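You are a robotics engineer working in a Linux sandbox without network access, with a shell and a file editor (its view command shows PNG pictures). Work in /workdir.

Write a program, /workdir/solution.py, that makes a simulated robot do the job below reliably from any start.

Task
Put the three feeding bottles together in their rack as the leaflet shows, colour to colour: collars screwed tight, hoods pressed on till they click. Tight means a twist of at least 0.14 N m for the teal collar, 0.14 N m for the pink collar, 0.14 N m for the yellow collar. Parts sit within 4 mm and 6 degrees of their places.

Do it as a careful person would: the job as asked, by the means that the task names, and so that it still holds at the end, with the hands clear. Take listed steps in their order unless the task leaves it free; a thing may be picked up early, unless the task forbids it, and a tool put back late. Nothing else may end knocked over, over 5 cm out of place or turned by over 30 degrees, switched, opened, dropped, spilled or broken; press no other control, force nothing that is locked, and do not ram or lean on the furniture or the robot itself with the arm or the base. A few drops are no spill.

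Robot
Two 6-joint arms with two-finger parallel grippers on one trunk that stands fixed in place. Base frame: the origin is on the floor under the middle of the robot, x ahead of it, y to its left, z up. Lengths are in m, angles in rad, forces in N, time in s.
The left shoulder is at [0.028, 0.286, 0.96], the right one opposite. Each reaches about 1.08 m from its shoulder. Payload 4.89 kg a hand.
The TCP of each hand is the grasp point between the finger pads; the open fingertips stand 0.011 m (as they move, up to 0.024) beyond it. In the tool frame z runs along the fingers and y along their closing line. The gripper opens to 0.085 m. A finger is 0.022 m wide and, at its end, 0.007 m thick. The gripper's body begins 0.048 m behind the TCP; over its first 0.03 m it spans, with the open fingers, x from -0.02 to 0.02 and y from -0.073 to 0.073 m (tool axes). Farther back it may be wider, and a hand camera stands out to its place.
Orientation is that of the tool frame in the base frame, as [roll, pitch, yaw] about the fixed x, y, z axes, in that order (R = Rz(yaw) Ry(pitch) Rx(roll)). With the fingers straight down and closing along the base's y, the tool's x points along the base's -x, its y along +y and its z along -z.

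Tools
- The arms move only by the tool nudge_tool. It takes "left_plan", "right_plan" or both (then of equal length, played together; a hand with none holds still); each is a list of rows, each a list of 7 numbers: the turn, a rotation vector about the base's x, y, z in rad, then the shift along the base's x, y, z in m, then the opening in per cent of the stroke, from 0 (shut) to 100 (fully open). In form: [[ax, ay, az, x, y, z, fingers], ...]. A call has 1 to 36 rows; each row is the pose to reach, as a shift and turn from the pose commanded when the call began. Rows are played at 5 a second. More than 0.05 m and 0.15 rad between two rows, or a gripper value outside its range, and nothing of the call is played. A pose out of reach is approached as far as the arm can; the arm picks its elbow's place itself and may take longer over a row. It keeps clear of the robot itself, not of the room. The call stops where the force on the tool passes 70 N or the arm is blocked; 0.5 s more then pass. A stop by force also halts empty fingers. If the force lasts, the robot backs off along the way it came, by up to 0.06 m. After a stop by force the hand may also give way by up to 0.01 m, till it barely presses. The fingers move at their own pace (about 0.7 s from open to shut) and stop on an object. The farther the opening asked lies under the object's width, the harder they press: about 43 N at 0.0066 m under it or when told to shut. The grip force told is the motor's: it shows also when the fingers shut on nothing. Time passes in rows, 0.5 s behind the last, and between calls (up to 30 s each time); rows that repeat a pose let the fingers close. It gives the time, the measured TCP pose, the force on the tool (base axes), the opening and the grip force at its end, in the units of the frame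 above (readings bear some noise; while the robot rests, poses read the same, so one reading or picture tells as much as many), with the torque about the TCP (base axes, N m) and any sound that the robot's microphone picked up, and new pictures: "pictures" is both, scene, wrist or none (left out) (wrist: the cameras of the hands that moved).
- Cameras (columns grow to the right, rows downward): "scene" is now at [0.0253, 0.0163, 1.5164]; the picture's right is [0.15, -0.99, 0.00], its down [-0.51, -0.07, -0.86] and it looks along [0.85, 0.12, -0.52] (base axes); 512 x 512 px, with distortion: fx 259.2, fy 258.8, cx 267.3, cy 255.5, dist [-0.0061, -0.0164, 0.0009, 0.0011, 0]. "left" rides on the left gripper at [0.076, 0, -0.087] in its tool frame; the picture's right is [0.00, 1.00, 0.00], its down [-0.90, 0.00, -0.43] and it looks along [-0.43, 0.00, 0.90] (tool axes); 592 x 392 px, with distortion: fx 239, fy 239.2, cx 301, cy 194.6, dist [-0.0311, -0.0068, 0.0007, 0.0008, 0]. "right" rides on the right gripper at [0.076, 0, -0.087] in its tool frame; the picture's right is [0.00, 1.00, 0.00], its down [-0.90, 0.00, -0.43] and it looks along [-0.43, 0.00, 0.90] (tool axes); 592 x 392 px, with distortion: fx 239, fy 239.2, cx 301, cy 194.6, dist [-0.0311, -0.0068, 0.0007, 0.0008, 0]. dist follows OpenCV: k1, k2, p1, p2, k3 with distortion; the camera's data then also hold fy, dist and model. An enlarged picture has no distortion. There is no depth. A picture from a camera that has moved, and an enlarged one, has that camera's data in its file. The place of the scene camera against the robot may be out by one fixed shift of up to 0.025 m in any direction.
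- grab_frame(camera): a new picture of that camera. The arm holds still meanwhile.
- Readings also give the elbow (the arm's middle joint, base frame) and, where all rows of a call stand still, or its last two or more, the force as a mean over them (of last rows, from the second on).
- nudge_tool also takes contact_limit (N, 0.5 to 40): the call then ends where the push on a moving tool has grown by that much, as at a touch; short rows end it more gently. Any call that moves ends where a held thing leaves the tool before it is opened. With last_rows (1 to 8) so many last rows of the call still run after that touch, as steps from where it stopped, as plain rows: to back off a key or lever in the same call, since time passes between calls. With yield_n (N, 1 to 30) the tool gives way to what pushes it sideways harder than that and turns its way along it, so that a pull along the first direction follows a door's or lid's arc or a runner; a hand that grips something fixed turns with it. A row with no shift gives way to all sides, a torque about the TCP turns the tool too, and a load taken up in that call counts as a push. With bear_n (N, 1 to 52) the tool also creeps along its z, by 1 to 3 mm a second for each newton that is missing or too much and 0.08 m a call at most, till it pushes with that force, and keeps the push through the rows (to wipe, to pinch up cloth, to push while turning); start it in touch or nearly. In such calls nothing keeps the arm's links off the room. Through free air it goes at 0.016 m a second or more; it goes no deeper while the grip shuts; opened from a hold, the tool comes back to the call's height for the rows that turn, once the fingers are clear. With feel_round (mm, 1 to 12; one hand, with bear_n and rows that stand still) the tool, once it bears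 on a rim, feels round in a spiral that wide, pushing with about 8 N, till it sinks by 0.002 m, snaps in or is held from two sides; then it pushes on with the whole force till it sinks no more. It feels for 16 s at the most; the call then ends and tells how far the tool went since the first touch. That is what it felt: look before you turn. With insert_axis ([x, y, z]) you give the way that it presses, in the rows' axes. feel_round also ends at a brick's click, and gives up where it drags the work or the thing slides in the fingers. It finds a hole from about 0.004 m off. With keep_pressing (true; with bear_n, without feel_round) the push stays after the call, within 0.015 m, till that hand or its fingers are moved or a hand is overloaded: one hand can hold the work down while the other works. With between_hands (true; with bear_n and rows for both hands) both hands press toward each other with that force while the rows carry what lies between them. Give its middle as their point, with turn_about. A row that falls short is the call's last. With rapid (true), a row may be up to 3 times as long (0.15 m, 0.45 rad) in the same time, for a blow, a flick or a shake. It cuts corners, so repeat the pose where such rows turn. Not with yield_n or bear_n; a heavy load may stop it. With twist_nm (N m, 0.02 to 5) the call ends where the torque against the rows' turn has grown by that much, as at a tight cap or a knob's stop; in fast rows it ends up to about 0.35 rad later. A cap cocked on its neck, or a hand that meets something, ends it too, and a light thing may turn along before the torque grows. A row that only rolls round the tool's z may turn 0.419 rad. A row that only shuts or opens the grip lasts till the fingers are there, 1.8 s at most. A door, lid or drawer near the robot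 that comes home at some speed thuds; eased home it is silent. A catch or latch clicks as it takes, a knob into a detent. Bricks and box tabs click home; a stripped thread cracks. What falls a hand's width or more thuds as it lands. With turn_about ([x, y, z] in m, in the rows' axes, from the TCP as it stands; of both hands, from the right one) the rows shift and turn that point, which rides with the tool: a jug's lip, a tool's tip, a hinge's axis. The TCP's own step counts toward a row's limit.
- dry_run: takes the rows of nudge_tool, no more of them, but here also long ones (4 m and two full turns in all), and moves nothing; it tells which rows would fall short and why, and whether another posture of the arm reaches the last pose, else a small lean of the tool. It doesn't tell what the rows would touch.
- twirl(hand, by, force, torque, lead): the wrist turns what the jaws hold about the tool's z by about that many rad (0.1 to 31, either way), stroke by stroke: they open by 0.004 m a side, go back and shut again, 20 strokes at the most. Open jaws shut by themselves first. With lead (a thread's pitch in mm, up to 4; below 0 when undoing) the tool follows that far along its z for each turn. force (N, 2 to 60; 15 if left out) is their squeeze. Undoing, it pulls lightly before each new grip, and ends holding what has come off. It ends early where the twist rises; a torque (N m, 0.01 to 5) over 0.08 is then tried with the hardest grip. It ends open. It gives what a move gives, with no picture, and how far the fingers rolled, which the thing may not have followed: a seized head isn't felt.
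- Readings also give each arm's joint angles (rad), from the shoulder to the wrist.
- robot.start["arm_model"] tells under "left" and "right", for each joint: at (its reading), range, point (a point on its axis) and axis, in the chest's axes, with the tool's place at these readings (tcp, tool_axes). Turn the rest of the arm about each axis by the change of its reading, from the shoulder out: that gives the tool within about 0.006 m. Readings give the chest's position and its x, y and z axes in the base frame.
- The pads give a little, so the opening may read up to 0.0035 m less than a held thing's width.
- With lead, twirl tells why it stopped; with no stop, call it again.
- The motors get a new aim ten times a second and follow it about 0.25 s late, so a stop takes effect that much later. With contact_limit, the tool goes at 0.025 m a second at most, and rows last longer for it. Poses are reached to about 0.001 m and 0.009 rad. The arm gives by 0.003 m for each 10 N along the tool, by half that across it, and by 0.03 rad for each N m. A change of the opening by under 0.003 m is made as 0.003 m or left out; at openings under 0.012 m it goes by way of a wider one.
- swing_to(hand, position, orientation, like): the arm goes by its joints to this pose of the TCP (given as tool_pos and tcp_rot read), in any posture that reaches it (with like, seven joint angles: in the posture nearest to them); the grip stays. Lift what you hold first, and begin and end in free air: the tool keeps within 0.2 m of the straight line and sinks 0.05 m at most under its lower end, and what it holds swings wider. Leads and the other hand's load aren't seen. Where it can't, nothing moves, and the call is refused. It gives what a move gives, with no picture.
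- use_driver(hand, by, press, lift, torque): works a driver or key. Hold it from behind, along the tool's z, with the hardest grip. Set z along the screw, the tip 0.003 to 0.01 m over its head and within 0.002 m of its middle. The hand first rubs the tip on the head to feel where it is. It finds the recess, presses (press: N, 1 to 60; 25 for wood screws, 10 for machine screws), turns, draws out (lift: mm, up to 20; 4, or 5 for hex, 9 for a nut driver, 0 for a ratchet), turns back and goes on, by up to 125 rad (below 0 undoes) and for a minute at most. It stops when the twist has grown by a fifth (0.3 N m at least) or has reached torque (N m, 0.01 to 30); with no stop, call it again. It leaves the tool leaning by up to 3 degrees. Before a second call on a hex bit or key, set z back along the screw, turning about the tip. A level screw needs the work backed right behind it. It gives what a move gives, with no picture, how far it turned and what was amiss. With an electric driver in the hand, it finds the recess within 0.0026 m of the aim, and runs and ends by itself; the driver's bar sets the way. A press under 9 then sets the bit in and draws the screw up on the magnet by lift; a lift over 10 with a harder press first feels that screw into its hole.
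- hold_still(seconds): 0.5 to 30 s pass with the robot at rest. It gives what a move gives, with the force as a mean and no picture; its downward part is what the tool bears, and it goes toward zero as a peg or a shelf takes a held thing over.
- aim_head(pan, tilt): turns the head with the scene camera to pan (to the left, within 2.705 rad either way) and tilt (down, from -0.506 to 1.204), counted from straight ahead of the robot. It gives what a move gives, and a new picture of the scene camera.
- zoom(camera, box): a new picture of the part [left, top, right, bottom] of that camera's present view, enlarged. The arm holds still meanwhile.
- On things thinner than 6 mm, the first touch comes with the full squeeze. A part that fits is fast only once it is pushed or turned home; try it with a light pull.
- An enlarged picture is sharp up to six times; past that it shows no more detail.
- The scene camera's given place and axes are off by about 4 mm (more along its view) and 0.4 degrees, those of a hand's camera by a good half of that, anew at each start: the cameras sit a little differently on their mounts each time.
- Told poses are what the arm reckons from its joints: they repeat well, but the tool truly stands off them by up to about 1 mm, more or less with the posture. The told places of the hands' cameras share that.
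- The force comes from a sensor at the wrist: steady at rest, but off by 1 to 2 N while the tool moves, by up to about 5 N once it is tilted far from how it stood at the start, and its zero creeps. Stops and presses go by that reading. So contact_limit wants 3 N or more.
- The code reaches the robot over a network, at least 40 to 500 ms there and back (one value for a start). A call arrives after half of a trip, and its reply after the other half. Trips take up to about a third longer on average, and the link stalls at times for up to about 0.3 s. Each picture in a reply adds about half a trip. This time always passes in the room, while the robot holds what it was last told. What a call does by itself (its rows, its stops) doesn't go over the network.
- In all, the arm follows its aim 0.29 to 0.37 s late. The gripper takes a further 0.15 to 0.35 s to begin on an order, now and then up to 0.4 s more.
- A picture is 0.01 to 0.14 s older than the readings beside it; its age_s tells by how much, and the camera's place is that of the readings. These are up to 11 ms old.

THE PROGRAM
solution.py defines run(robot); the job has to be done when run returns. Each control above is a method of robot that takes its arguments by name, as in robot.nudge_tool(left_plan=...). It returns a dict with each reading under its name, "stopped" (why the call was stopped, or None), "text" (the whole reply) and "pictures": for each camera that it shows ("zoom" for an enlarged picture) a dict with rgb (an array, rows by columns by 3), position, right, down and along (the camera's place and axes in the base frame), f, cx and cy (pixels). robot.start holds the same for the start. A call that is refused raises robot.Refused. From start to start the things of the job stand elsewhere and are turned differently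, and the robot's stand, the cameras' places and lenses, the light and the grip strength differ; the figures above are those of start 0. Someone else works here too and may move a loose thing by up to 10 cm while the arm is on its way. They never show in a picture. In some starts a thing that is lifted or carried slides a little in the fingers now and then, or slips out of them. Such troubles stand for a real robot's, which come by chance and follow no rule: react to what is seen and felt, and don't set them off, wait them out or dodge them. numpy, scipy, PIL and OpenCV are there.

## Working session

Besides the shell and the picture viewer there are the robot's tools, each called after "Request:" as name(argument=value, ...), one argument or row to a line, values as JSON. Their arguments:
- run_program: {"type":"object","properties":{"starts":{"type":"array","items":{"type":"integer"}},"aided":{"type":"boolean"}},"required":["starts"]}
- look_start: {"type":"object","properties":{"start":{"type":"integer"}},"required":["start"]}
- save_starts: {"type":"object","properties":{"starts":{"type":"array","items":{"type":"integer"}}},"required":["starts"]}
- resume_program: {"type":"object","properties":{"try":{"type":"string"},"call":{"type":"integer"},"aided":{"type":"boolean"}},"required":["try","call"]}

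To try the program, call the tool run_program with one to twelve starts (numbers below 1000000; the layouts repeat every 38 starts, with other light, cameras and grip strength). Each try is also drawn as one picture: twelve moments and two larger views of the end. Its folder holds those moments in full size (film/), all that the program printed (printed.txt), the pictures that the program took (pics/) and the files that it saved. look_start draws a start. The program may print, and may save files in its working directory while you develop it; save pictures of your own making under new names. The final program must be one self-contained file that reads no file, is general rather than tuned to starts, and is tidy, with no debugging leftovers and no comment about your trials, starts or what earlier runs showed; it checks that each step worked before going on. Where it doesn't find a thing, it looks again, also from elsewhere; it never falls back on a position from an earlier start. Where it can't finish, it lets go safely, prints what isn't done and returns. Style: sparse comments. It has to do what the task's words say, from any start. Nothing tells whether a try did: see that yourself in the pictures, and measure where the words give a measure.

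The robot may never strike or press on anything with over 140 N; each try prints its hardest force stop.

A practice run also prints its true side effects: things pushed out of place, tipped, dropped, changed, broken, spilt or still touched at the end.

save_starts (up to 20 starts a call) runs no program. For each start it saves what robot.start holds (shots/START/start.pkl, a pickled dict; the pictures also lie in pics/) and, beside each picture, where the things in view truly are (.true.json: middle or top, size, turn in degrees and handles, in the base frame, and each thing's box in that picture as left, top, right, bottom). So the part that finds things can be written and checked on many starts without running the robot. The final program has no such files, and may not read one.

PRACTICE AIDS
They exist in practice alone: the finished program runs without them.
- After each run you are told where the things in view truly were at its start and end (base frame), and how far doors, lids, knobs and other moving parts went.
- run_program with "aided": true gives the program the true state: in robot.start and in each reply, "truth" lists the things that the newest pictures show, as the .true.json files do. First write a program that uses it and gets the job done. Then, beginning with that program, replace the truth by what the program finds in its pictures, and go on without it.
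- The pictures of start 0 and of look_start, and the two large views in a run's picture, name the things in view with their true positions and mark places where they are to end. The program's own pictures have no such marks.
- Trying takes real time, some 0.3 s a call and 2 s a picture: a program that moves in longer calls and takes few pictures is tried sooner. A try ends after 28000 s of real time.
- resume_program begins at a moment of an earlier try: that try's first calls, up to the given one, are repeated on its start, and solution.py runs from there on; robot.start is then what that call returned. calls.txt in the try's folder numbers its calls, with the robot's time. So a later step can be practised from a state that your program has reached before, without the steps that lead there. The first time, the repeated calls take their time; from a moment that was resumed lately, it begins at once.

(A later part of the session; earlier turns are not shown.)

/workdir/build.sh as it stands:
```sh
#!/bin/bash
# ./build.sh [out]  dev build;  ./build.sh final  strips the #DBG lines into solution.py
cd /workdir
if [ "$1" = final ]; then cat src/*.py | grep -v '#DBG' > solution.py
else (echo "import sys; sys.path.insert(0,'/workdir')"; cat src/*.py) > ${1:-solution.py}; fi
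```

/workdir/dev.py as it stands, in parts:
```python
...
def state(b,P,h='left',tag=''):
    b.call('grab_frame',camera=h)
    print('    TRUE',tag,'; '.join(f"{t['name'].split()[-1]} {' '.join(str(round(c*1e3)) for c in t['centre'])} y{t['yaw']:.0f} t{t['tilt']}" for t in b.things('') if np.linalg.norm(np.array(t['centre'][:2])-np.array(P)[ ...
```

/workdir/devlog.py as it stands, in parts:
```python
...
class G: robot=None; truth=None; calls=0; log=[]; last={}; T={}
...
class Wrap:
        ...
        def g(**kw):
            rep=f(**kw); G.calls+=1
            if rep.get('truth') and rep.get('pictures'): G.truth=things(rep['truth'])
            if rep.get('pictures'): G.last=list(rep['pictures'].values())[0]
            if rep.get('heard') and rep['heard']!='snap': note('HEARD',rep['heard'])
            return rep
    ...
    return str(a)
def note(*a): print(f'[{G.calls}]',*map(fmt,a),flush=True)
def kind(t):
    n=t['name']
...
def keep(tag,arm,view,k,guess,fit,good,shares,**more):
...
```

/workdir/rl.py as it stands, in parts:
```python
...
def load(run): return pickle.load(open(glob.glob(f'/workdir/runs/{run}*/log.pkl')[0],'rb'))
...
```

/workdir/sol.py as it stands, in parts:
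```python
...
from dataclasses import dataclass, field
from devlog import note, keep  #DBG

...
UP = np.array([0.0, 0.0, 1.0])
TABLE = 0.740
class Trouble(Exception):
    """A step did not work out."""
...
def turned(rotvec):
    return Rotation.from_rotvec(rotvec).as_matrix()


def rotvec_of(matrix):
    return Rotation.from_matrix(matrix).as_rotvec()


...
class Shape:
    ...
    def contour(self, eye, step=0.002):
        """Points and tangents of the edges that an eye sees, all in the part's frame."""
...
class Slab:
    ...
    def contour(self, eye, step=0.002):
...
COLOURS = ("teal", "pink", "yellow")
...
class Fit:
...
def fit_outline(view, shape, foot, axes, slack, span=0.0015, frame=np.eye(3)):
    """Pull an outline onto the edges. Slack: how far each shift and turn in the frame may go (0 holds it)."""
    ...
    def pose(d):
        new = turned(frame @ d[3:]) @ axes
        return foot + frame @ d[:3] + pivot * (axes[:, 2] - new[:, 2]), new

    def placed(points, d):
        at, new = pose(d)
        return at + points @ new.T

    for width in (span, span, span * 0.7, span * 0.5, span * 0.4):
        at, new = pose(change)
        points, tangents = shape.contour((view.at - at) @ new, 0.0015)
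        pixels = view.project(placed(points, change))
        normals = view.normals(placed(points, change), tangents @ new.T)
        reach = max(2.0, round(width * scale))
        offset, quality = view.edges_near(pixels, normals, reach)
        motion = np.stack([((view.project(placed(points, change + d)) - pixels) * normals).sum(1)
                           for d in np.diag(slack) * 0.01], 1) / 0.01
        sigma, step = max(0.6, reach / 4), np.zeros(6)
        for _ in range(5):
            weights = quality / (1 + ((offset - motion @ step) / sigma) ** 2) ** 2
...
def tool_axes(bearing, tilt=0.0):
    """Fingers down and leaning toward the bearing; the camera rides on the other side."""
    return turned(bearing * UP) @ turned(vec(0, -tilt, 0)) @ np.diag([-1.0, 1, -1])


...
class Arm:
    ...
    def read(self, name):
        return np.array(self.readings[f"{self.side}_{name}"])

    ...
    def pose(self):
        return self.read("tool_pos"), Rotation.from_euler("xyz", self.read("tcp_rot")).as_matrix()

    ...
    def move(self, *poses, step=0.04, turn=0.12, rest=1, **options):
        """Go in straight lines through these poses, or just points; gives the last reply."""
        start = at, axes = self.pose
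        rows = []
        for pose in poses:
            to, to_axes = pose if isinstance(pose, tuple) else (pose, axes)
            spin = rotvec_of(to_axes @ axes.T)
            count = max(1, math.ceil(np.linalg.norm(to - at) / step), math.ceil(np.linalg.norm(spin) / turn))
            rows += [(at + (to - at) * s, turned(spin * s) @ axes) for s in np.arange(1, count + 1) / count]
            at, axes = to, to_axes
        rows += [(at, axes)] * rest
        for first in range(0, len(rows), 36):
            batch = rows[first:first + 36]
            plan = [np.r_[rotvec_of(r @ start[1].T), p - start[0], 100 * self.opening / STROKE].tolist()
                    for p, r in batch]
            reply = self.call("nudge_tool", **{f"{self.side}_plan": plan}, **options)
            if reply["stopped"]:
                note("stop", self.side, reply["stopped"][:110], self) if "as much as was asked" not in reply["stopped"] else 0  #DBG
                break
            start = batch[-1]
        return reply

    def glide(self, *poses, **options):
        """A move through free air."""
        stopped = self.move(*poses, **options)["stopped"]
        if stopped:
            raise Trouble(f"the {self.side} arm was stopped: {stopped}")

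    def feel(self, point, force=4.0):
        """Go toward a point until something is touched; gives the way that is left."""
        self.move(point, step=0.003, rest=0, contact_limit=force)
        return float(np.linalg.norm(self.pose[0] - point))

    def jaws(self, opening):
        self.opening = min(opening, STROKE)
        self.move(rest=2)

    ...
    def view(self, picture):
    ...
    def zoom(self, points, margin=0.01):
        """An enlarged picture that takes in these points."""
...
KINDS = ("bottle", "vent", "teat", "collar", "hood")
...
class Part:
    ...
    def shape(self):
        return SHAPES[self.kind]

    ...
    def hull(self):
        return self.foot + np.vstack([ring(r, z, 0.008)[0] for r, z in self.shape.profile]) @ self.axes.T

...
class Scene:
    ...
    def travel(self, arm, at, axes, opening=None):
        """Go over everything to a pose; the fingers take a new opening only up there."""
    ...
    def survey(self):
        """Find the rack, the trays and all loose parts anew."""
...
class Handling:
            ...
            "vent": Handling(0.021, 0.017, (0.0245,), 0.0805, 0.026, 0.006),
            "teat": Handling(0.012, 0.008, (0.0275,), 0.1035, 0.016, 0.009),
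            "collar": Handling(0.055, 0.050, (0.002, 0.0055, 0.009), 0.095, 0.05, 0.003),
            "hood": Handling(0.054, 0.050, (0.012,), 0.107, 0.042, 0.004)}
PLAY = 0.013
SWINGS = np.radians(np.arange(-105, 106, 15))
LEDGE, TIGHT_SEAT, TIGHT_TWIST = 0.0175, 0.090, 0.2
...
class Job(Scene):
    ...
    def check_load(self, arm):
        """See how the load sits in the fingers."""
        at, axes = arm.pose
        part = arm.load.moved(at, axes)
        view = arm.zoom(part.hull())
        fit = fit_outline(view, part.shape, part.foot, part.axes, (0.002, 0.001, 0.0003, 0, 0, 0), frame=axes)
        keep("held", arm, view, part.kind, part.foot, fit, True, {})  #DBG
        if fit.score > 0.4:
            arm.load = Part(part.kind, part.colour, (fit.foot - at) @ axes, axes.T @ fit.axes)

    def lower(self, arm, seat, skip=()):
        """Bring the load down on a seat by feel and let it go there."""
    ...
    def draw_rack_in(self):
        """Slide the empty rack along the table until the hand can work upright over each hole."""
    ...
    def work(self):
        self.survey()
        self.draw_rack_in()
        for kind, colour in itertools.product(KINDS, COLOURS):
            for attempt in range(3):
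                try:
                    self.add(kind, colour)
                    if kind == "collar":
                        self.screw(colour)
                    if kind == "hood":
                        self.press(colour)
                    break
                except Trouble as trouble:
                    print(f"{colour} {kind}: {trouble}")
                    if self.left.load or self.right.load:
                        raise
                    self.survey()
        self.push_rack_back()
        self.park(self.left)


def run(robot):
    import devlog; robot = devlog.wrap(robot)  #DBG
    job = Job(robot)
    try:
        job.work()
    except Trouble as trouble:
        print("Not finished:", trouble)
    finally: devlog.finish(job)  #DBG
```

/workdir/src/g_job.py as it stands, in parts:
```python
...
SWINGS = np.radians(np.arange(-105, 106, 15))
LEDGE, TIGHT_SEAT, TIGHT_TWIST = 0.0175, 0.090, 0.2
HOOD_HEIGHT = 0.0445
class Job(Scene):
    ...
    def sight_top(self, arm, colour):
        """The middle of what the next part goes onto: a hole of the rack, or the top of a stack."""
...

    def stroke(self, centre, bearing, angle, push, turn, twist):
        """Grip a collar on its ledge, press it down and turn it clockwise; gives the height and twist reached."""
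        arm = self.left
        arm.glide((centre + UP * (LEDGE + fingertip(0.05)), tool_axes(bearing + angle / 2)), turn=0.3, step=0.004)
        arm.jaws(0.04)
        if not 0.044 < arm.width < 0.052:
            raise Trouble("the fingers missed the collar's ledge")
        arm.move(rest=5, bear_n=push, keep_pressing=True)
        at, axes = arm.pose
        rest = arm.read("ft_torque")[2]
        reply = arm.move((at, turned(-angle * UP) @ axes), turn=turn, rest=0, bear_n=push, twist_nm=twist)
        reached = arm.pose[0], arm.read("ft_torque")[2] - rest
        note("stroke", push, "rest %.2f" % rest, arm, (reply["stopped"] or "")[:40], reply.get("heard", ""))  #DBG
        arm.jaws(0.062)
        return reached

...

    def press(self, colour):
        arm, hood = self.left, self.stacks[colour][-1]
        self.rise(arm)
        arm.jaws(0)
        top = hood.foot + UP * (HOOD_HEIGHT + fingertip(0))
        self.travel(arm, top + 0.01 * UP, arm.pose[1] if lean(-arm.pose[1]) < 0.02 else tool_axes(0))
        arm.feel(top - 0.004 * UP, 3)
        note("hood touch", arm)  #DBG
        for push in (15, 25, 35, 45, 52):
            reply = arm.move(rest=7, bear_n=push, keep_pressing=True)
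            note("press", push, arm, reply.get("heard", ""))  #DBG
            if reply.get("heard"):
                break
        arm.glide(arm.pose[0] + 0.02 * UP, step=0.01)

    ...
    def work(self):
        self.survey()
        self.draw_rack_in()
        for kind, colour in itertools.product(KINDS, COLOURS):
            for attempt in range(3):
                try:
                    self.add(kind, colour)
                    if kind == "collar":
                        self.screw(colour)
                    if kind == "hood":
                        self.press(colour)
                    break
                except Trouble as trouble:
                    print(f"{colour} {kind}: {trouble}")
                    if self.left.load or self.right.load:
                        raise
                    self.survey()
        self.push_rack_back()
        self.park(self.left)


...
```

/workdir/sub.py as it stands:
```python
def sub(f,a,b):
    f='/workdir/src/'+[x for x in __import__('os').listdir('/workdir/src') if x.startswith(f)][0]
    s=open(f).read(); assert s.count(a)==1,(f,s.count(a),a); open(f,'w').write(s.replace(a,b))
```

View /workdir/v/a.png

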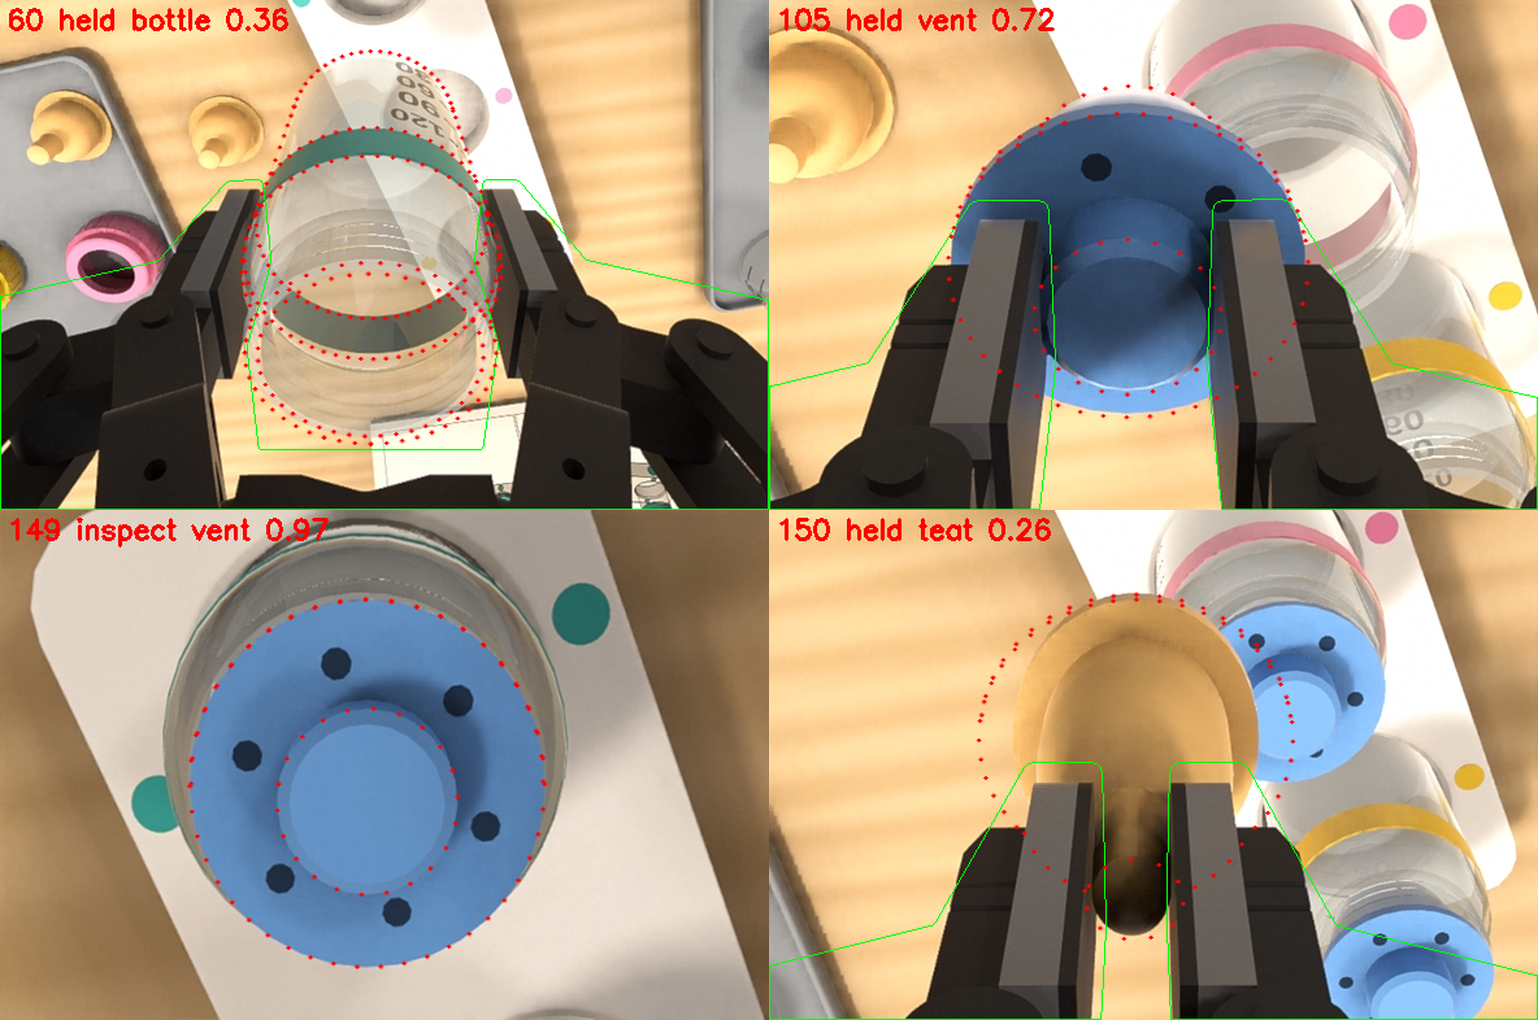

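```bash
cd /workdir && cat >> devlog.py <<'EOF'

# ---- checkpoints, so that resume_program can go on with the job's state
import os, json
def _plain(x,memo):
    if isinstance(x,(list,tuple)): return type(x)(_plain(v,memo) for v in x)
    if isinstance(x,dict): return {k:_plain(v,memo) for k,v in x.items()}
    if type(x).__name__ in('Part','Fit'): return {'__cls':type(x).__name__,'d':_plain(vars(x),memo)}
    return x
def _rich(x,g):
    if isinstance(x,(list,tuple)): return type(x)(_rich(v,g) for v in x)
    if isinstance(x,dict):
        if '__cls' in x:
            o=g[x['__cls']].__new__(g[x['__cls']]); vars(o).update(_rich(x['d'],g)); return o
        return {k:_rich(v,g) for k,v in x.items()}
    return x
def checkpoint(job,tag=''):
    st={k:v for k,v in vars(job).items() if k not in('left','right')}
    arms={s:{k:getattr(getattr(job,s),k) for k in('mount','cast','calibrated','opening','load')} for s in('left','right')}
    st=_plain(dict(job=st,arms=arms),None)
    st['job']['room']=st['job']['room'].astype(np.float16)
    G.T[G.calls]=st; G.tags.append((G.calls,tag))
G.tags=[]
def resume():
    p='/workdir/resume.json'
    if not os.path.exists(p): return None
    import glob
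    r=json.load(open(p)); d=pickle.load(open(glob.glob(f"/workdir/runs/{r['run']}*/state.pkl")[0],'rb'))
    return r['call'],d
def wrap(r):
    G.robot=Wrap(r); G.calls=0; G.log=[]; G.truth=None; G.T={}; G.tags=[]; G.res=None
    if float(r.start['clock'])>0:
        G.res=resume(); call,d=G.res
        G.calls=call; G.T={c:s for c,s in d['states'].items() if c<=call}; G.start=d['start']
        G.robot.start=dict(d['start'],**{k:v for k,v in r.start.items() if k!='pictures'})
        G.now=dict(G.robot.start); G.robot.start=d['start']
    else: G.start={k:v for k,v in r.start.items()}
    return G.robot
def restore(job,g):
    if not G.res: return
    call,d=G.res; st=_rich(d['states'][call],g)
    vars(job).update(st['job']); job.room=job.room.astype(float)
    for s in('left','right'): vars(getattr(job,s)).update(st['arms'][s])
    job.left.readings.update(G.now)
def finish(job):
    pickle.dump(G.log,open('log.pkl','wb'))
    pickle.dump(dict(states=G.T,start=G.start),open('state.pkl','wb'))
    print('checkpoints',' '.join(f'{c}:{t}' for c,t in G.tags))
    print('END calls',G.calls,'clock',job.left.readings['clock'])
EOF
python3 - <<'EOF'
from sub import sub
sub('c_','''        points, tangents = shape.contour((view.at - at) @ new, 0.0015)
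''','''        points, tangents = shape.contour(np.linalg.solve(new, view.at - at), 0.0015)
''')
sub('g_','''"teat": Handling(0.012, 0.008, (0.0275,), 0.1035, 0.016, 0.009),''','''"teat": Handling(0.012, 0.010, (0.0275,), 0.1035, 0.016, 0.011),''')
sub('g_','''        view = arm.zoom(part.hull())
        fit = fit_outline(view, part.shape, part.foot, part.axes, (0.002, 0.001, 0.0003, 0, 0, 0), frame=axes)
        keep("held", arm, view, part.kind, part.foot, fit, True, {})  #DBG
        if fit.score > 0.4:
''','''        view = arm.zoom(part.hull())
        squash = axes @ np.diag([1, min(1, arm.width / SOFT.get(part.kind, arm.width)), 1]) @ axes.T
        fit = fit_outline(view, part.shape, part.foot, squash @ part.axes, (0.002, 0.001, 0.0003, 0, 0, 0), frame=axes)
        keep("held", arm, view, part.kind, part.foot, fit, True, {})  #DBG
        fit.axes = np.linalg.solve(squash, fit.axes)
        if fit.score > 0.3:
''')
sub('g_','''PLAY = 0.013
''','''SOFT = {"teat": 0.0124, "hood": 0.054}
PLAY = 0.013
''')
sub('g_','''        self.survey()
        self.draw_rack_in()
        for kind, colour in itertools.product(KINDS, COLOURS):
            for attempt in range(3):
''','''        if not self.rack:
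            self.survey()
        self.draw_rack_in()
        for kind, colour in itertools.product(KINDS, COLOURS):
            if len(self.stacks[colour]) > KINDS.index(kind):
                continue
            checkpoint(self, kind[0] + colour[0])  #DBG
            for attempt in range(3):
''')
sub('g_','''    job = Job(robot)
''','''    job = Job(robot)
    devlog.restore(job, globals())  #DBG
''')
sub('a_','from devlog import note, keep  #DBG','from devlog import note, keep, checkpoint  #DBG')
EOF
./build.sh
```

```text
(no output)
```

Request:
run_program(
  starts=[22],
  aided=true,
)

```text
start 22: the program ran to its end; ended at 793 s after 474 calls; force stops 1, the hardest at 70 N; side effects: fb vent1 on the floor; fb bottle2 on the floor; fb teat2 on the floor; fb collar2 on the floor; fb hood2 is still touched; picture: runs/018_start22/film.png
truly, at the start (base frame, m): bottle rack middle [0.739, 0.304, 0.754], turned 11.0 degrees; teal feeding bottle middle [0.888, 0.586, 0.791], turned -70.0 degrees; air vent middle [0.699, 0.607, 0.76], turned 151.0 degrees; bottle teat middle [0.708, 0.102, 0.764], turned 95.0 degrees; pink feeding bottle middle [0.892, 0.505, 0.791], turned 10.0 degrees; air vent middle [0.778, 0.572, 0.76], turned 38.0 degrees; bottle teat middle [0.731, 0.184, 0.76], turned -156.0 degrees; yellow feeding bottle middle [0.83, 0.693, 0.791], turned 113.0 degrees; air vent middle [0.748, 0.502, 0.76], turned -87.0 degrees; bottle teat middle [0.71, -0.09, 0.764], turned -90.0 degrees; teal collar middle [0.79, -0.09, 0.755], turned -90.0 degrees; bottle hood middle [0.87, 0.08, 0.767], turned -90.0 degrees; pink collar middle [0.796, 0.092, 0.755], turned 76.0 degrees; bottle hood middle [0.87, -0.005, 0.767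], turned -90.0 degrees; yellow collar middle [0.79, -0.005, 0.755], turned -90.0 degrees; bottle hood middle [0.87, -0.09, 0.767], turned -90.0 degrees
truly, at the end (base frame, m): bottle rack middle [0.739, 0.304, 0.754], turned 11.0 degrees; teal feeding bottle middle [0.656, 0.289, 0.793], turned -145.0 degrees; bottle teat middle [0.74, 0.305, 0.863], turned -106.0 degrees; pink feeding bottle middle [0.74, 0.305, 0.793], turned 135.0 degrees; bottle teat middle [0.656, 0.289, 0.863], turned 109.0 degrees; yellow feeding bottle middle [0.353, 0.429, 0.027], turned 110.0 degrees; bottle teat middle [0.287, 0.406, 0.025], turned -70.0 degrees; teal collar middle [0.656, 0.289, 0.841], turned 29.0 degrees; bottle hood middle [0.656, 0.289, 0.868], turned -64.0 degrees; pink collar middle [0.74, 0.305, 0.841], turned 51.0 degrees; bottle hood middle [0.74, 0.305, 0.868], turned -72.0 degrees; yellow collar middle [0.308, 0.413, 0.027], turned 110.0 degrees; bottle hood middle [0.867, 0.316, 0.973], turned -66.0 degrees; bottle leaflet middle [1.089, 0.42, 0.873], turned -91.0 degrees; bottle tray middle [0.799, 0.589, 0.745], turned -87.0 degrees; collar tray middle [0.79, -0.007, 0.745], turned -90.0 degrees
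.3 0.1 t0
[404] survey {} 2 True
yellow collar: no collar is in sight
[407] tray [789.  -9. 740.] 0.0 0.86 0.76 1.0
[408] inspect R hood ok [868.8  -7.7 744.4] s0.67 v1.00 lean0  err -0.2 -0.7 0.4 t0
[409] inspect R hood ok [868.8 -92.6 744.6] s0.65 v1.00 lean0  err -1.2 -0.6 0.6 t0
[410] inspect R hood ok [868.9  77.5 744.1] s0.70 v1.00 lean0  err -0.1 -0.5 0.1 t0
[413] tray [798. 589. 740.] 0.03 0.83 0.97 1.0
[414] rack L rack ok [738.2 304.8 740.1] s0.65 v0.98 lean0  err -0.8 0.8 0.1 t0
[416] tray [789.  -6. 740.] 0.0 0.84 0.91 1.0
[416] tray [798. 587. 740.] 0.03 0.64 0.89 0.81
[417] rack L rack ok [738.1 304.7 740.1] s0.55 v0.89 lean0  err -0.9 0.7 0.1 t0
[417] survey {} 2 True
[419] inspect L hood ok [868.9  78.4 744.4] s0.74 v1.00 lean0  err -0.1 0.4 0.4 t0
[423] grip hood gap 22 tilt 0.0 L p=869.1 78.3 776.6 F=-0.3 -0.6 0.2 Tz=0.00 w=52.5 g=10
[426] inspect L collar ok [655.7 289.7 830.7] s0.93 v1.00 lean0 t1.00 err -0.3 0.7 0.7 t0
[427] held L hood ok [697.3 281.8 949. ] s0.52 v0.78 lean0  err 0.1 0.8 0.0 t0
[430] lower hood short -0.2 L p=655.2 289.8 879.6 F=-0.2 -0.3 -0.1 Tz=-0.01 w=54.4 g=20
[437] hood touch L p=655.8 289.2 916.0 F=-0.3 -0.6 1.7 Tz=0.00 w=0.0 g=32
[438] press 15 L p=656.0 289.0 915.6 F=-0.4 -0.3 13.5 Tz=0.00 w=0.0 g=31 
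[439] press 25 L p=656.4 289.0 914.6 F=-1.6 -0.3 26.0 Tz=0.00 w=0.0 g=31 snap
[443] inspect L hood ok [869.2  -6.7 744.1] s0.74 v1.00 lean0  err 0.2 0.3 0.1 t0
[447] grip hood gap 19 tilt 0.1 L p=867.3 -6.0 777.4 F=-0.8 -0.6 2.4 Tz=0.01 w=52.5 g=14
[450] inspect L collar ok [739.4 305.1 830.5] s0.91 v1.00 lean0 p1.00 err 0.4 0.1 0.5 t0
[451] held L hood ok [781.1 299.4 947.9] s0.59 v0.83 lean5  err 0.2 0.1 -0.2 t5
[454] lower hood short -0.6 L p=737.0 305.7 879.8 F=-0.3 -0.7 0.2 Tz=0.01 w=54.8 g=23
[461] hood touch L p=739.4 304.6 916.1 F=-0.3 -0.3 1.1 Tz=0.01 w=0.0 g=34
[462] press 15 L p=740.5 304.9 915.6 F=-1.6 -0.3 16.2 Tz=0.01 w=0.0 g=32 
[463] press 25 L p=740.5 304.7 914.7 F=-3.2 -0.3 24.6 Tz=0.02 w=0.0 g=32 snap
[467] inspect L hood ok [869.  -91.4 744. ] s0.75 v1.00 lean0  err -1.0 0.6 0.0 t0
[471] grip hood gap 278 tilt 0.3 L p=863.9 -88.4 778.7 F=-0.5 -0.9 0.7 Tz=0.05 w=52.5 g=12
[474] inspect L collar NO [812.6 328.  834.9] s0.26 v1.00 lean0 y0.06 FALSE
yellow hood: the yellow bottle is no longer as it was
Not finished: the yellow bottle is no longer as it was
checkpoints 50:bt 101:bp 116:by 131:vt 146:vp 161:vy 176:tt 191:tp 206:ty 221:ct 275:cp 335:cy 417:ht 440:hp 464:hy
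END calls 474 clock 793.0
```

```bash
cd /workdir && awk -F'[][]' '$2>=176 && $2<=392 || $1!=""' runs/018_start22/printed.txt | cut -c1-190 | head -100
```

```text
teal bottle: something is in the way of gripping the bottle
[178] inspect L teat ok [731.4 184.9 739.1] s0.97 v1.00 lean0 a1.00 err 0.4 0.9 -0.9 t0
[182] grip teat gap 30 tilt 0.0 L p=731.8 185.8 792.4 F=-0.1 0.2 0.3 Tz=0.01 w=10.7 g=4
[185] inspect L vent ok [654.7 289.  820.2] s0.97 v1.00 lean0 b1.00 err -0.3 -0.0 -0.3 t0
[186] held L teat ok [697.6 281.  924.2] s0.90 v0.74 lean1  err 0.4 0.1 0.2 t0
[189] lower teat short 6.3 L p=654.7 288.5 902.1 F=0.1 -0.1 0.1 Tz=0.01 w=11.1 g=6
[193] inspect L teat ok [708.2 102.3 743.1] s0.95 v1.00 lean0 a1.00 err 0.2 0.3 -0.9 t0
[197] grip teat gap 111 tilt 0.0 L p=708.0 102.5 795.8 F=0.0 0.0 0.3 Tz=0.02 w=10.7 g=4
[200] inspect L vent ok [737.3 304.4 820.3] s0.97 v1.00 lean0 b1.00 err 0.3 0.4 -0.2 t0
[201] held L teat ok [782.3 298.4 924.8] s0.80 v0.72 lean1  err 1.1 0.3 -0.2 t1
[204] lower teat short -0.4 L p=737.1 304.1 894.9 F=-0.7 0.4 0.9 Tz=0.00 w=11.1 g=5
[208] inspect L teat ok [710.2 -89.6 743.3] s0.97 v1.00 lean0 a1.00 err 0.2 0.4 -0.7 t0
[212] grip teat gap 112 tilt 0.0 L p=710.6 -89.9 796.0 F=-0.2 0.4 1.0 Tz=0.02 w=8.8 g=19
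[215] inspect L vent ok [821.4 320.7 820.4] s0.98 v1.00 lean0 b1.00 err 0.4 0.7 -0.1 t0
[216] held L teat ok [864.5 315.9 924.5] s0.93 v0.70 lean0  err 0.4 -0.1 0.5 t0
[219] lower teat short 10.3 L p=821.4 321.3 905.8 F=-0.2 -0.5 1.2 Tz=0.01 w=8.8 g=19
[223] inspect L collar ok [790.1 -89.4 744.7] s0.93 v1.00 lean0 t1.00 err 0.1 0.6 0.7 t0
[227] grip collar gap 9 tilt 0.0 L p=790.5 -89.5 766.0 F=0.0 0.2 0.5 Tz=0.02 w=54.0 g=20
[230] inspect L teat ok [654.5 289.7 842.8] s0.97 v1.00 lean0 a1.00 err 0.5 0.7 -0.2 t0
[231] held L collar ok [697.2 280.2 981. ] s0.76 v0.76 lean0  err 0.1 0.1 -0.0 t0
[234] lower collar short -0.2 L p=654.2 289.7 857.0 F=0.2 -0.5 2.6 Tz=0.03 w=54.0 g=19
[238] inspect L collar ok [654.8 289.6 835.5] s0.93 v1.00 lean0 t1.00 err -0.2 0.6 0.5 t0
[244] stroke 10 rest 0.01 L p=655.2 289.4 872.9 F=-1.5 -1.8 10.2 Tz=0.03 w=48.3 g=41  
[249] stroke 10 rest 0.00 L p=655.3 289.1 868.9 F=-0.6 -0.4 9.5 Tz=0.03 w=48.7 g=41  
[254] stroke 10 rest 0.00 L p=655.3 289.6 867.5 F=-0.5 -2.7 10.2 Tz=0.03 w=48.3 g=41  
[259] stroke 10 rest 0.01 L p=654.4 289.4 866.6 F=0.3 -0.9 8.2 Tz=0.00 w=47.3 g=41  
[264] stroke 10 rest -0.01 L p=654.8 289.8 866.4 F=-1.5 -3.1 11.3 Tz=0.13 w=48.1 g=41  
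[269] stop left stopped in row 4 (left hand): the torque grew by the amount asked; the commanded pose is now the measured one L p=656.8 289.4 866.5 F=-2.6 -0.6 4.0 Tz=-0.02 w=47.7 g=40
[269] stroke 40 rest -0.01 L p=656.8 289.4 866.5 F=-2.6 -0.6 4.0 Tz=-0.02 w=47.7 g=40 stopped in row 4 (left hand): the torque 
[274] stop left stopped in row 3 (left hand): the torque grew by the amount asked; the commanded pose is now the measured one L p=655.7 289.7 866.2 F=-1.7 -1.0 3.5 Tz=-0.03 w=47.7 g=40
[274] stroke 40 rest 0.01 L p=655.7 289.7 866.2 F=-1.7 -1.0 3.5 Tz=-0.03 w=47.7 g=40 stopped in row 3 (left hand): the torque 
[278] inspect L collar ok [795.8  92.3 744.5] s0.83 v1.00 lean0 p1.00 err -0.2 0.3 0.5 t0
[282] grip collar gap 27 tilt 0.0 L p=795.8 92.1 770.4 F=0.6 0.5 2.4 Tz=-0.02 w=54.0 g=20
[285] inspect L teat ok [736.9 304.2 842.8] s0.96 v1.00 lean0 a1.00 err -0.1 0.2 -0.2 t0
[286] held L collar ok [780.2 297.9 976.2] s0.71 v0.78 lean0  err 0.1 -0.1 0.2 t0
[289] lower collar short 0.1 L p=737.2 304.5 861.6 F=0.4 0.5 2.7 Tz=0.00 w=54.0 g=20
[293] inspect L collar ok [738.6 304.9 835.4] s0.92 v1.00 lean0 p1.00 err -0.4 -0.1 0.4 t0
[299] stroke 10 rest 0.02 L p=739.5 304.7 872.8 F=-1.3 -0.5 8.7 Tz=0.02 w=48.7 g=42  
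[304] stroke 10 rest 0.00 L p=738.6 304.8 868.8 F=-0.4 0.4 7.9 Tz=0.02 w=48.1 g=41  
[309] stroke 10 rest 0.01 L p=738.4 305.1 867.9 F=-0.3 -2.3 8.5 Tz=0.02 w=47.3 g=41  
[314] stroke 10 rest -0.02 L p=738.6 304.6 866.7 F=-0.6 -1.7 8.5 Tz=0.02 w=48.1 g=41  
[319] stroke 10 rest -0.01 L p=738.7 304.8 866.3 F=-0.4 -1.5 9.9 Tz=0.15 w=48.3 g=41  
[322] stop left stopped in row 1 (left hand): the force on the tool passed its limit at 70 N (the readings are from after the  L p=738.7 305.1 866.4 F=-1.2 -0.4 2.3 Tz=0.01 w=48.7 g=31
[324] stroke 10 rest 0.01 L p=739.6 305.4 866.0 F=-1.5 0.5 8.5 Tz=0.16 w=48.7 g=41  
[329] stop left stopped in row 3 (left hand): the torque grew by the amount asked; the commanded pose is now the measured one L p=740.3 304.9 866.1 F=-2.3 -0.5 4.3 Tz=-0.02 w=48.3 g=42
[329] stroke 40 rest -0.02 L p=740.3 304.9 866.1 F=-2.3 -0.5 4.3 Tz=-0.02 w=48.3 g=42 stopped in row 3 (left hand): the torque 
[334] stop left stopped in row 4 (left hand): the torque grew by the amount asked; the commanded pose is now the measured one L p=741.2 305.5 866.2 F=-2.2 -1.5 4.0 Tz=-0.04 w=48.3 g=42
[334] stroke 40 rest -0.01 L p=741.2 305.5 866.2 F=-2.2 -1.5 4.0 Tz=-0.04 w=48.3 g=42 stopped in row 4 (left hand): the torque 
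[338] inspect L collar ok [789.7  -7.1 744.3] s0.88 v1.00 lean0 y1.00 err 0.7 -0.1 0.3 t0
[342] grip collar gap 30 tilt 0.0 L p=789.7 -7.3 766.6 F=0.2 -0.3 0.7 Tz=0.00 w=54.8 g=27
[345] inspect L teat ok [820.9 320.6 842.5] s0.96 v1.00 lean0 a1.00 err -0.1 0.6 -0.5 t0
[346] held L collar ok [864.7 316.3 980.6] s0.74 v0.78 lean0  err 0.6 0.3 -0.4 t0
[349] lower collar short -0.4 L p=821.2 320.9 857.1 F=0.0 0.6 1.9 Tz=0.00 w=54.8 g=24
[353] inspect L collar ok [820.9 320.7 834.9] s0.93 v1.00 lean0 y1.00 err -0.1 -0.3 -0.1 t0
[359] stroke 10 rest 0.01 L p=821.5 320.8 872.8 F=-0.1 -0.8 10.0 Tz=0.02 w=48.3 g=41  
[364] stroke 10 rest 0.00 L p=820.9 321.2 868.8 F=-0.7 1.7 9.7 Tz=0.01 w=48.1 g=41  
[369] stroke 10 rest 0.00 L p=820.8 320.9 867.8 F=0.5 0.7 9.2 Tz=0.02 w=47.7 g=40  
[374] stroke 10 rest -0.04 L p=820.8 320.5 866.5 F=-0.3 1.4 10.1 Tz=0.04 w=48.3 g=40  
yellow collar: the fingers missed the collar's ledge
[381] tray [789.  -9. 740.] 0.0 0.84 0.84 1.0
[382] inspect R hood ok [868.8  -8.1 744.6] s0.67 v1.00 lean0  err -0.2 -1.1 0.6 t0
[383] inspect R hood ok [868.8 -93.  744.8] s0.65 v1.00 lean0  err -1.2 -1.0 0.8 t0
[384] inspect R hood ok [869.   77.  744.3] s0.69 v1.00 lean0  err -0.0 -1.0 0.3 t0
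[386] HEARD thud, thud
[387] tray [798. 589. 740.] 0.03 0.83 0.98 1.0
[388] rack L rack ok [737.4 304.8 740.2] s0.64 v0.99 lean0  err -1.6 0.8 0.2 t0
[390] tray [789.  -6. 740.] 0.0 0.86 0.93 1.0
[390] tray [797. 587. 740.] 0.03 0.65 0.88 0.81
[391] rack L rack ok [737.6 304.8 740.1] s0.57 v0.89 lean0  err -1.4 0.8 0.1 t0
[391] survey {} 2 True
yellow collar: no collar is in sight
yellow collar: no collar is in sight
yellow hood: the yellow bottle is no longer as it was
Not finished: the yellow bottle is no longer as it was
checkpoints 50:bt 101:bp 116:by 131:vt 146:vp 161:vy 176:tt 191:tp 206:ty 221:ct 275:cp 335:cy 417:ht 440:hp 464:hy
END calls 474 clock 793.0
```

View /workdir/runs/018_start22/film.png

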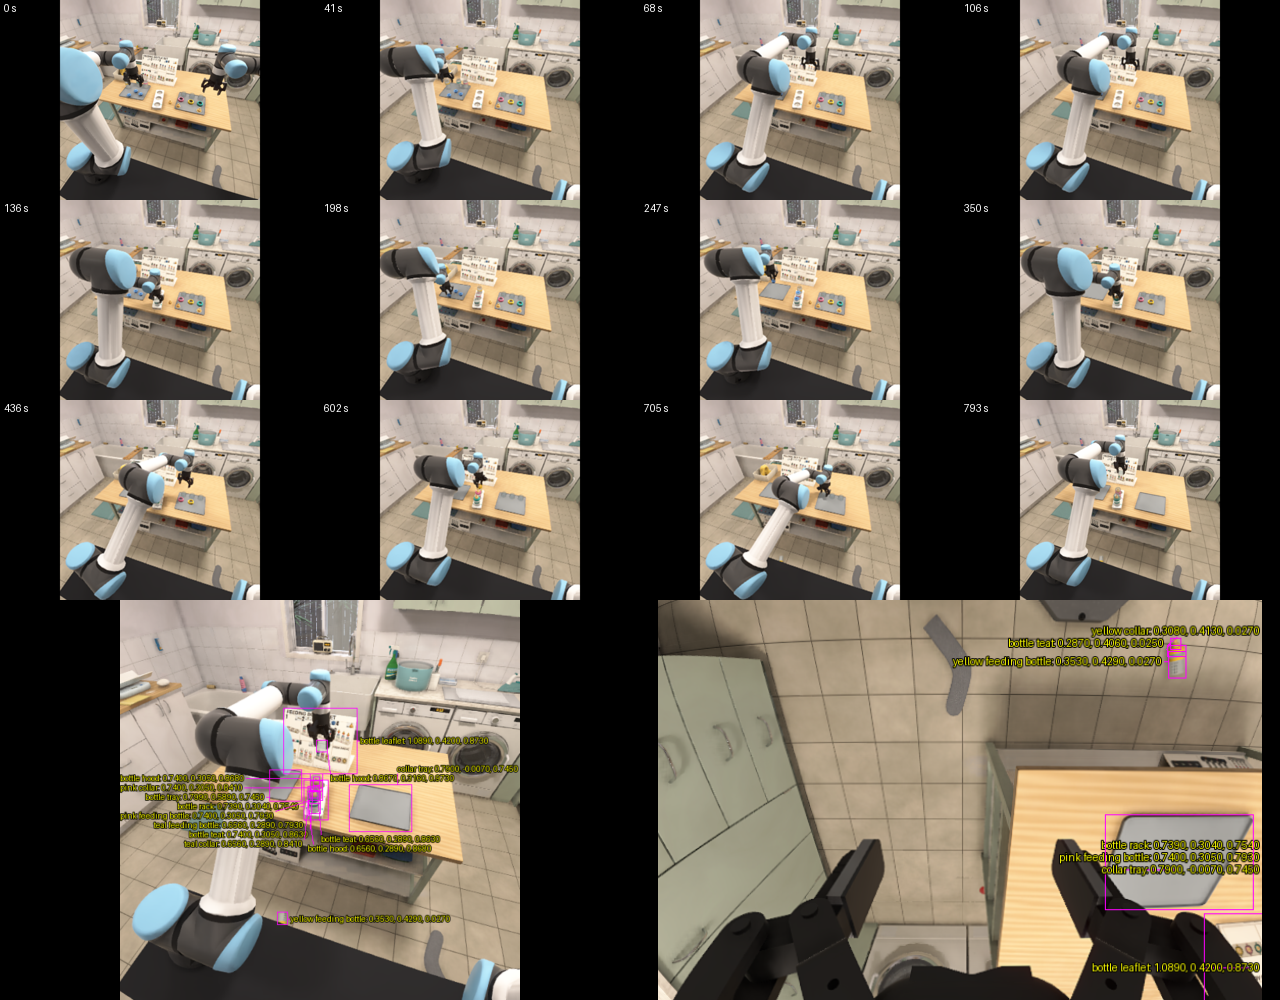

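```bash
cd /workdir && sed -n '/survey {}/,$p' runs/018_start22/printed.txt | head -12 | cut -c1-200; grep -n "" runs/018_start22/calls.txt | sed -n 52,58p
```

```text
[50] survey {} 2 True
[52] inspect L bottle ok [889.  586.5 742.8] s0.84 v1.00 lean0 t0.30 err 1.0 0.5 -0.7 t0
[55] pick blocked 0.038035028207740074 L p=889.5 586.8 855.4 F=0.2 0.7 1.8 Tz=-0.02 w=67.2 g=1
teal bottle: something is in the way of gripping the bottle
[59] tray [789.  -7. 740.] 0.0 0.87 0.81 1.0
[60] inspect R collar ok [789.5  -5.9 745.2] s0.91 v1.00 lean0 y1.00 err -0.5 -0.9 1.2 t0
[61] inspect R collar ok [789.6 -90.7 744.6] s0.87 v1.00 lean0 t1.00 err -0.4 -0.7 0.6 t0
[62] inspect R collar ok [795.7  91.4 743.8] s0.79 v1.00 lean0 p1.00 err -0.3 -0.6 -0.2 t0
[63] inspect R teat ok [709.3 -90.1 743.4] s0.95 v1.00 lean0 a1.00 err -0.7 -0.1 -0.6 t0
[64] inspect R teat ok [707.7 102.2 743.7] s0.93 v1.00 lean0 a0.98 err -0.3 0.2 -0.3 t0
[65] inspect R teat ok [730.8 184.5 739.8] s0.88 v1.00 lean0 a1.00 err -0.2 0.5 -0.2 t0
[66] inspect R bottle NO [785.3  39.8 743.6] s0.35 v1.00 lean0 p0.21 FALSE
52:52 71.8 s zoom
53:53 74.2 s nudge_tool
54:54 75.1 s nudge_tool
55:55 77.3 s nudge_tool
56:56 78.4 s nudge_tool
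57:57 81.4 s nudge_tool
58:58 85.1 s nudge_tool
```

```bash
cd /workdir && python3 - <<'EOF'
from sub import sub
import re
s=open('devlog.py').read()
s=s.replace("def note(*a): print(f'[{G.calls}]',*map(fmt,a),flush=True)","def note(*a):\n    with open('notes.txt','a') as f: print(f'[{G.calls}]',*map(fmt,a),file=f)")
s=s.replace("    print('checkpoints',","    note('checkpoints',")
open('devlog.py','w').write(s)
sub('e_','''        self.move(point, step=0.003, rest=0, contact_limit=force)
        return float(np.linalg.norm(self.pose[0] - point))
''','''        left = np.inf
        for _ in range(4):
            stopped = self.move(point, step=0.003, rest=0, contact_limit=force)["stopped"]
            before, left = left, float(np.linalg.norm(self.pose[0] - point))
            # The sensor's noise can pass for a touch, so a touch counts once it repeats.
            if not stopped or left < 0.002 or before - left < 0.001:
                break
        return left
''')
sub('e_','''note("stop", self.side, reply["stopped"][:110], self) if "as much as was asked" not in reply["stopped"] else 0  #DBG''','''note("stop", reply["stopped"][:150] if "as much as was asked" not in reply["stopped"] else "touch", self)  #DBG''')
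s=open('src/g_job.py').read()
a=s.index('    def stroke(self'); b=s.index('    def press(self')
s=s[:a]+'''    def stroke(self, foot, angle, push, turn):
        """Grip a collar on its ledge, press it down and turn it clockwise; gives its height and the twist reached."""
        arm = self.left
        arm.glide((foot + UP * (ON_LEDGE + 0.0027), tool_axes(angle / 2)), turn=0.3, step=0.004)
        try:
            arm.jaws(0.04)
            if not 0.044 < arm.width < 0.052:
                raise Trouble("the fingers missed the collar's ledge")
            arm.move(rest=5, bear_n=push, keep_pressing=True)
            (at, axes), rest = arm.pose, arm.read("ft_torque")[2]
            stopped = arm.move((at, turned(-angle * UP) @ axes), turn=turn, rest=0, bear_n=push, twist_nm=0.3)["stopped"]
            twist = 0.3 if stopped and "torque" in stopped else arm.read("ft_torque")[2] - rest
            gone = -rotvec_of(arm.pose[1] @ axes.T)[2]
            note("stroke", push, "twist %.2f gone %.2f z0 %.1f" % (twist, gone, at[2] * 1e3), arm)  #DBG
            return arm.pose[0][2] - ON_LEDGE, twist, gone
        finally:
            arm.jaws(0.062)

    def screw(self, colour):
        arm, collar = self.left, self.stacks[colour][-1]
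        foot = self.sight_top(arm, colour).copy()
        self.travel(arm, foot + UP * 0.06, tool_axes(1.1), 0.062)
        for _ in range(8):
            foot[2], twist, _ = self.stroke(foot, 2.2, 18, 0.2)
            if twist > 0.09 and foot[2] < TABLE + TIGHT_SEAT + 0.0015:
                break
        for push in (30, 30, 40, 40, 50, 50):
            foot[2], twist, gone = self.stroke(foot, 0.7, push, 0.05)
            if twist > TIGHT_TWIST and (gone < 0.25 or twist < 0.3):
                collar.foot[2] = TABLE + TIGHT_SEAT
                return
        raise Trouble("the collar won't come tight")

'''+s[b:]
s=s.replace("LEDGE, TIGHT_SEAT, TIGHT_TWIST = 0.0175, 0.090, 0.2","ON_LEDGE, TIGHT_SEAT, TIGHT_TWIST = 0.0363, 0.090, 0.2")
s=s.replace('''                    print(f"{colour} {kind}: {trouble}")
''','''                    print(f"{colour} {kind}: {trouble}")
                    note("TROUBLE", colour, kind, trouble)  #DBG
''')
open('src/g_job.py','w').write(s)
EOF
./build.sh; cat > nt.sh <<'EOF'
#!/bin/bash
# nt.sh RUN from to : notes of a run between two call numbers
awk -F'[][]' -v a=${2:-0} -v b=${3:-99999} '$2>=a && $2<=b' /workdir/runs/$1*/notes.txt | cut -c1-${W:-200}
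EOF
chmod +x nt.sh
```

```text
(no output)
```

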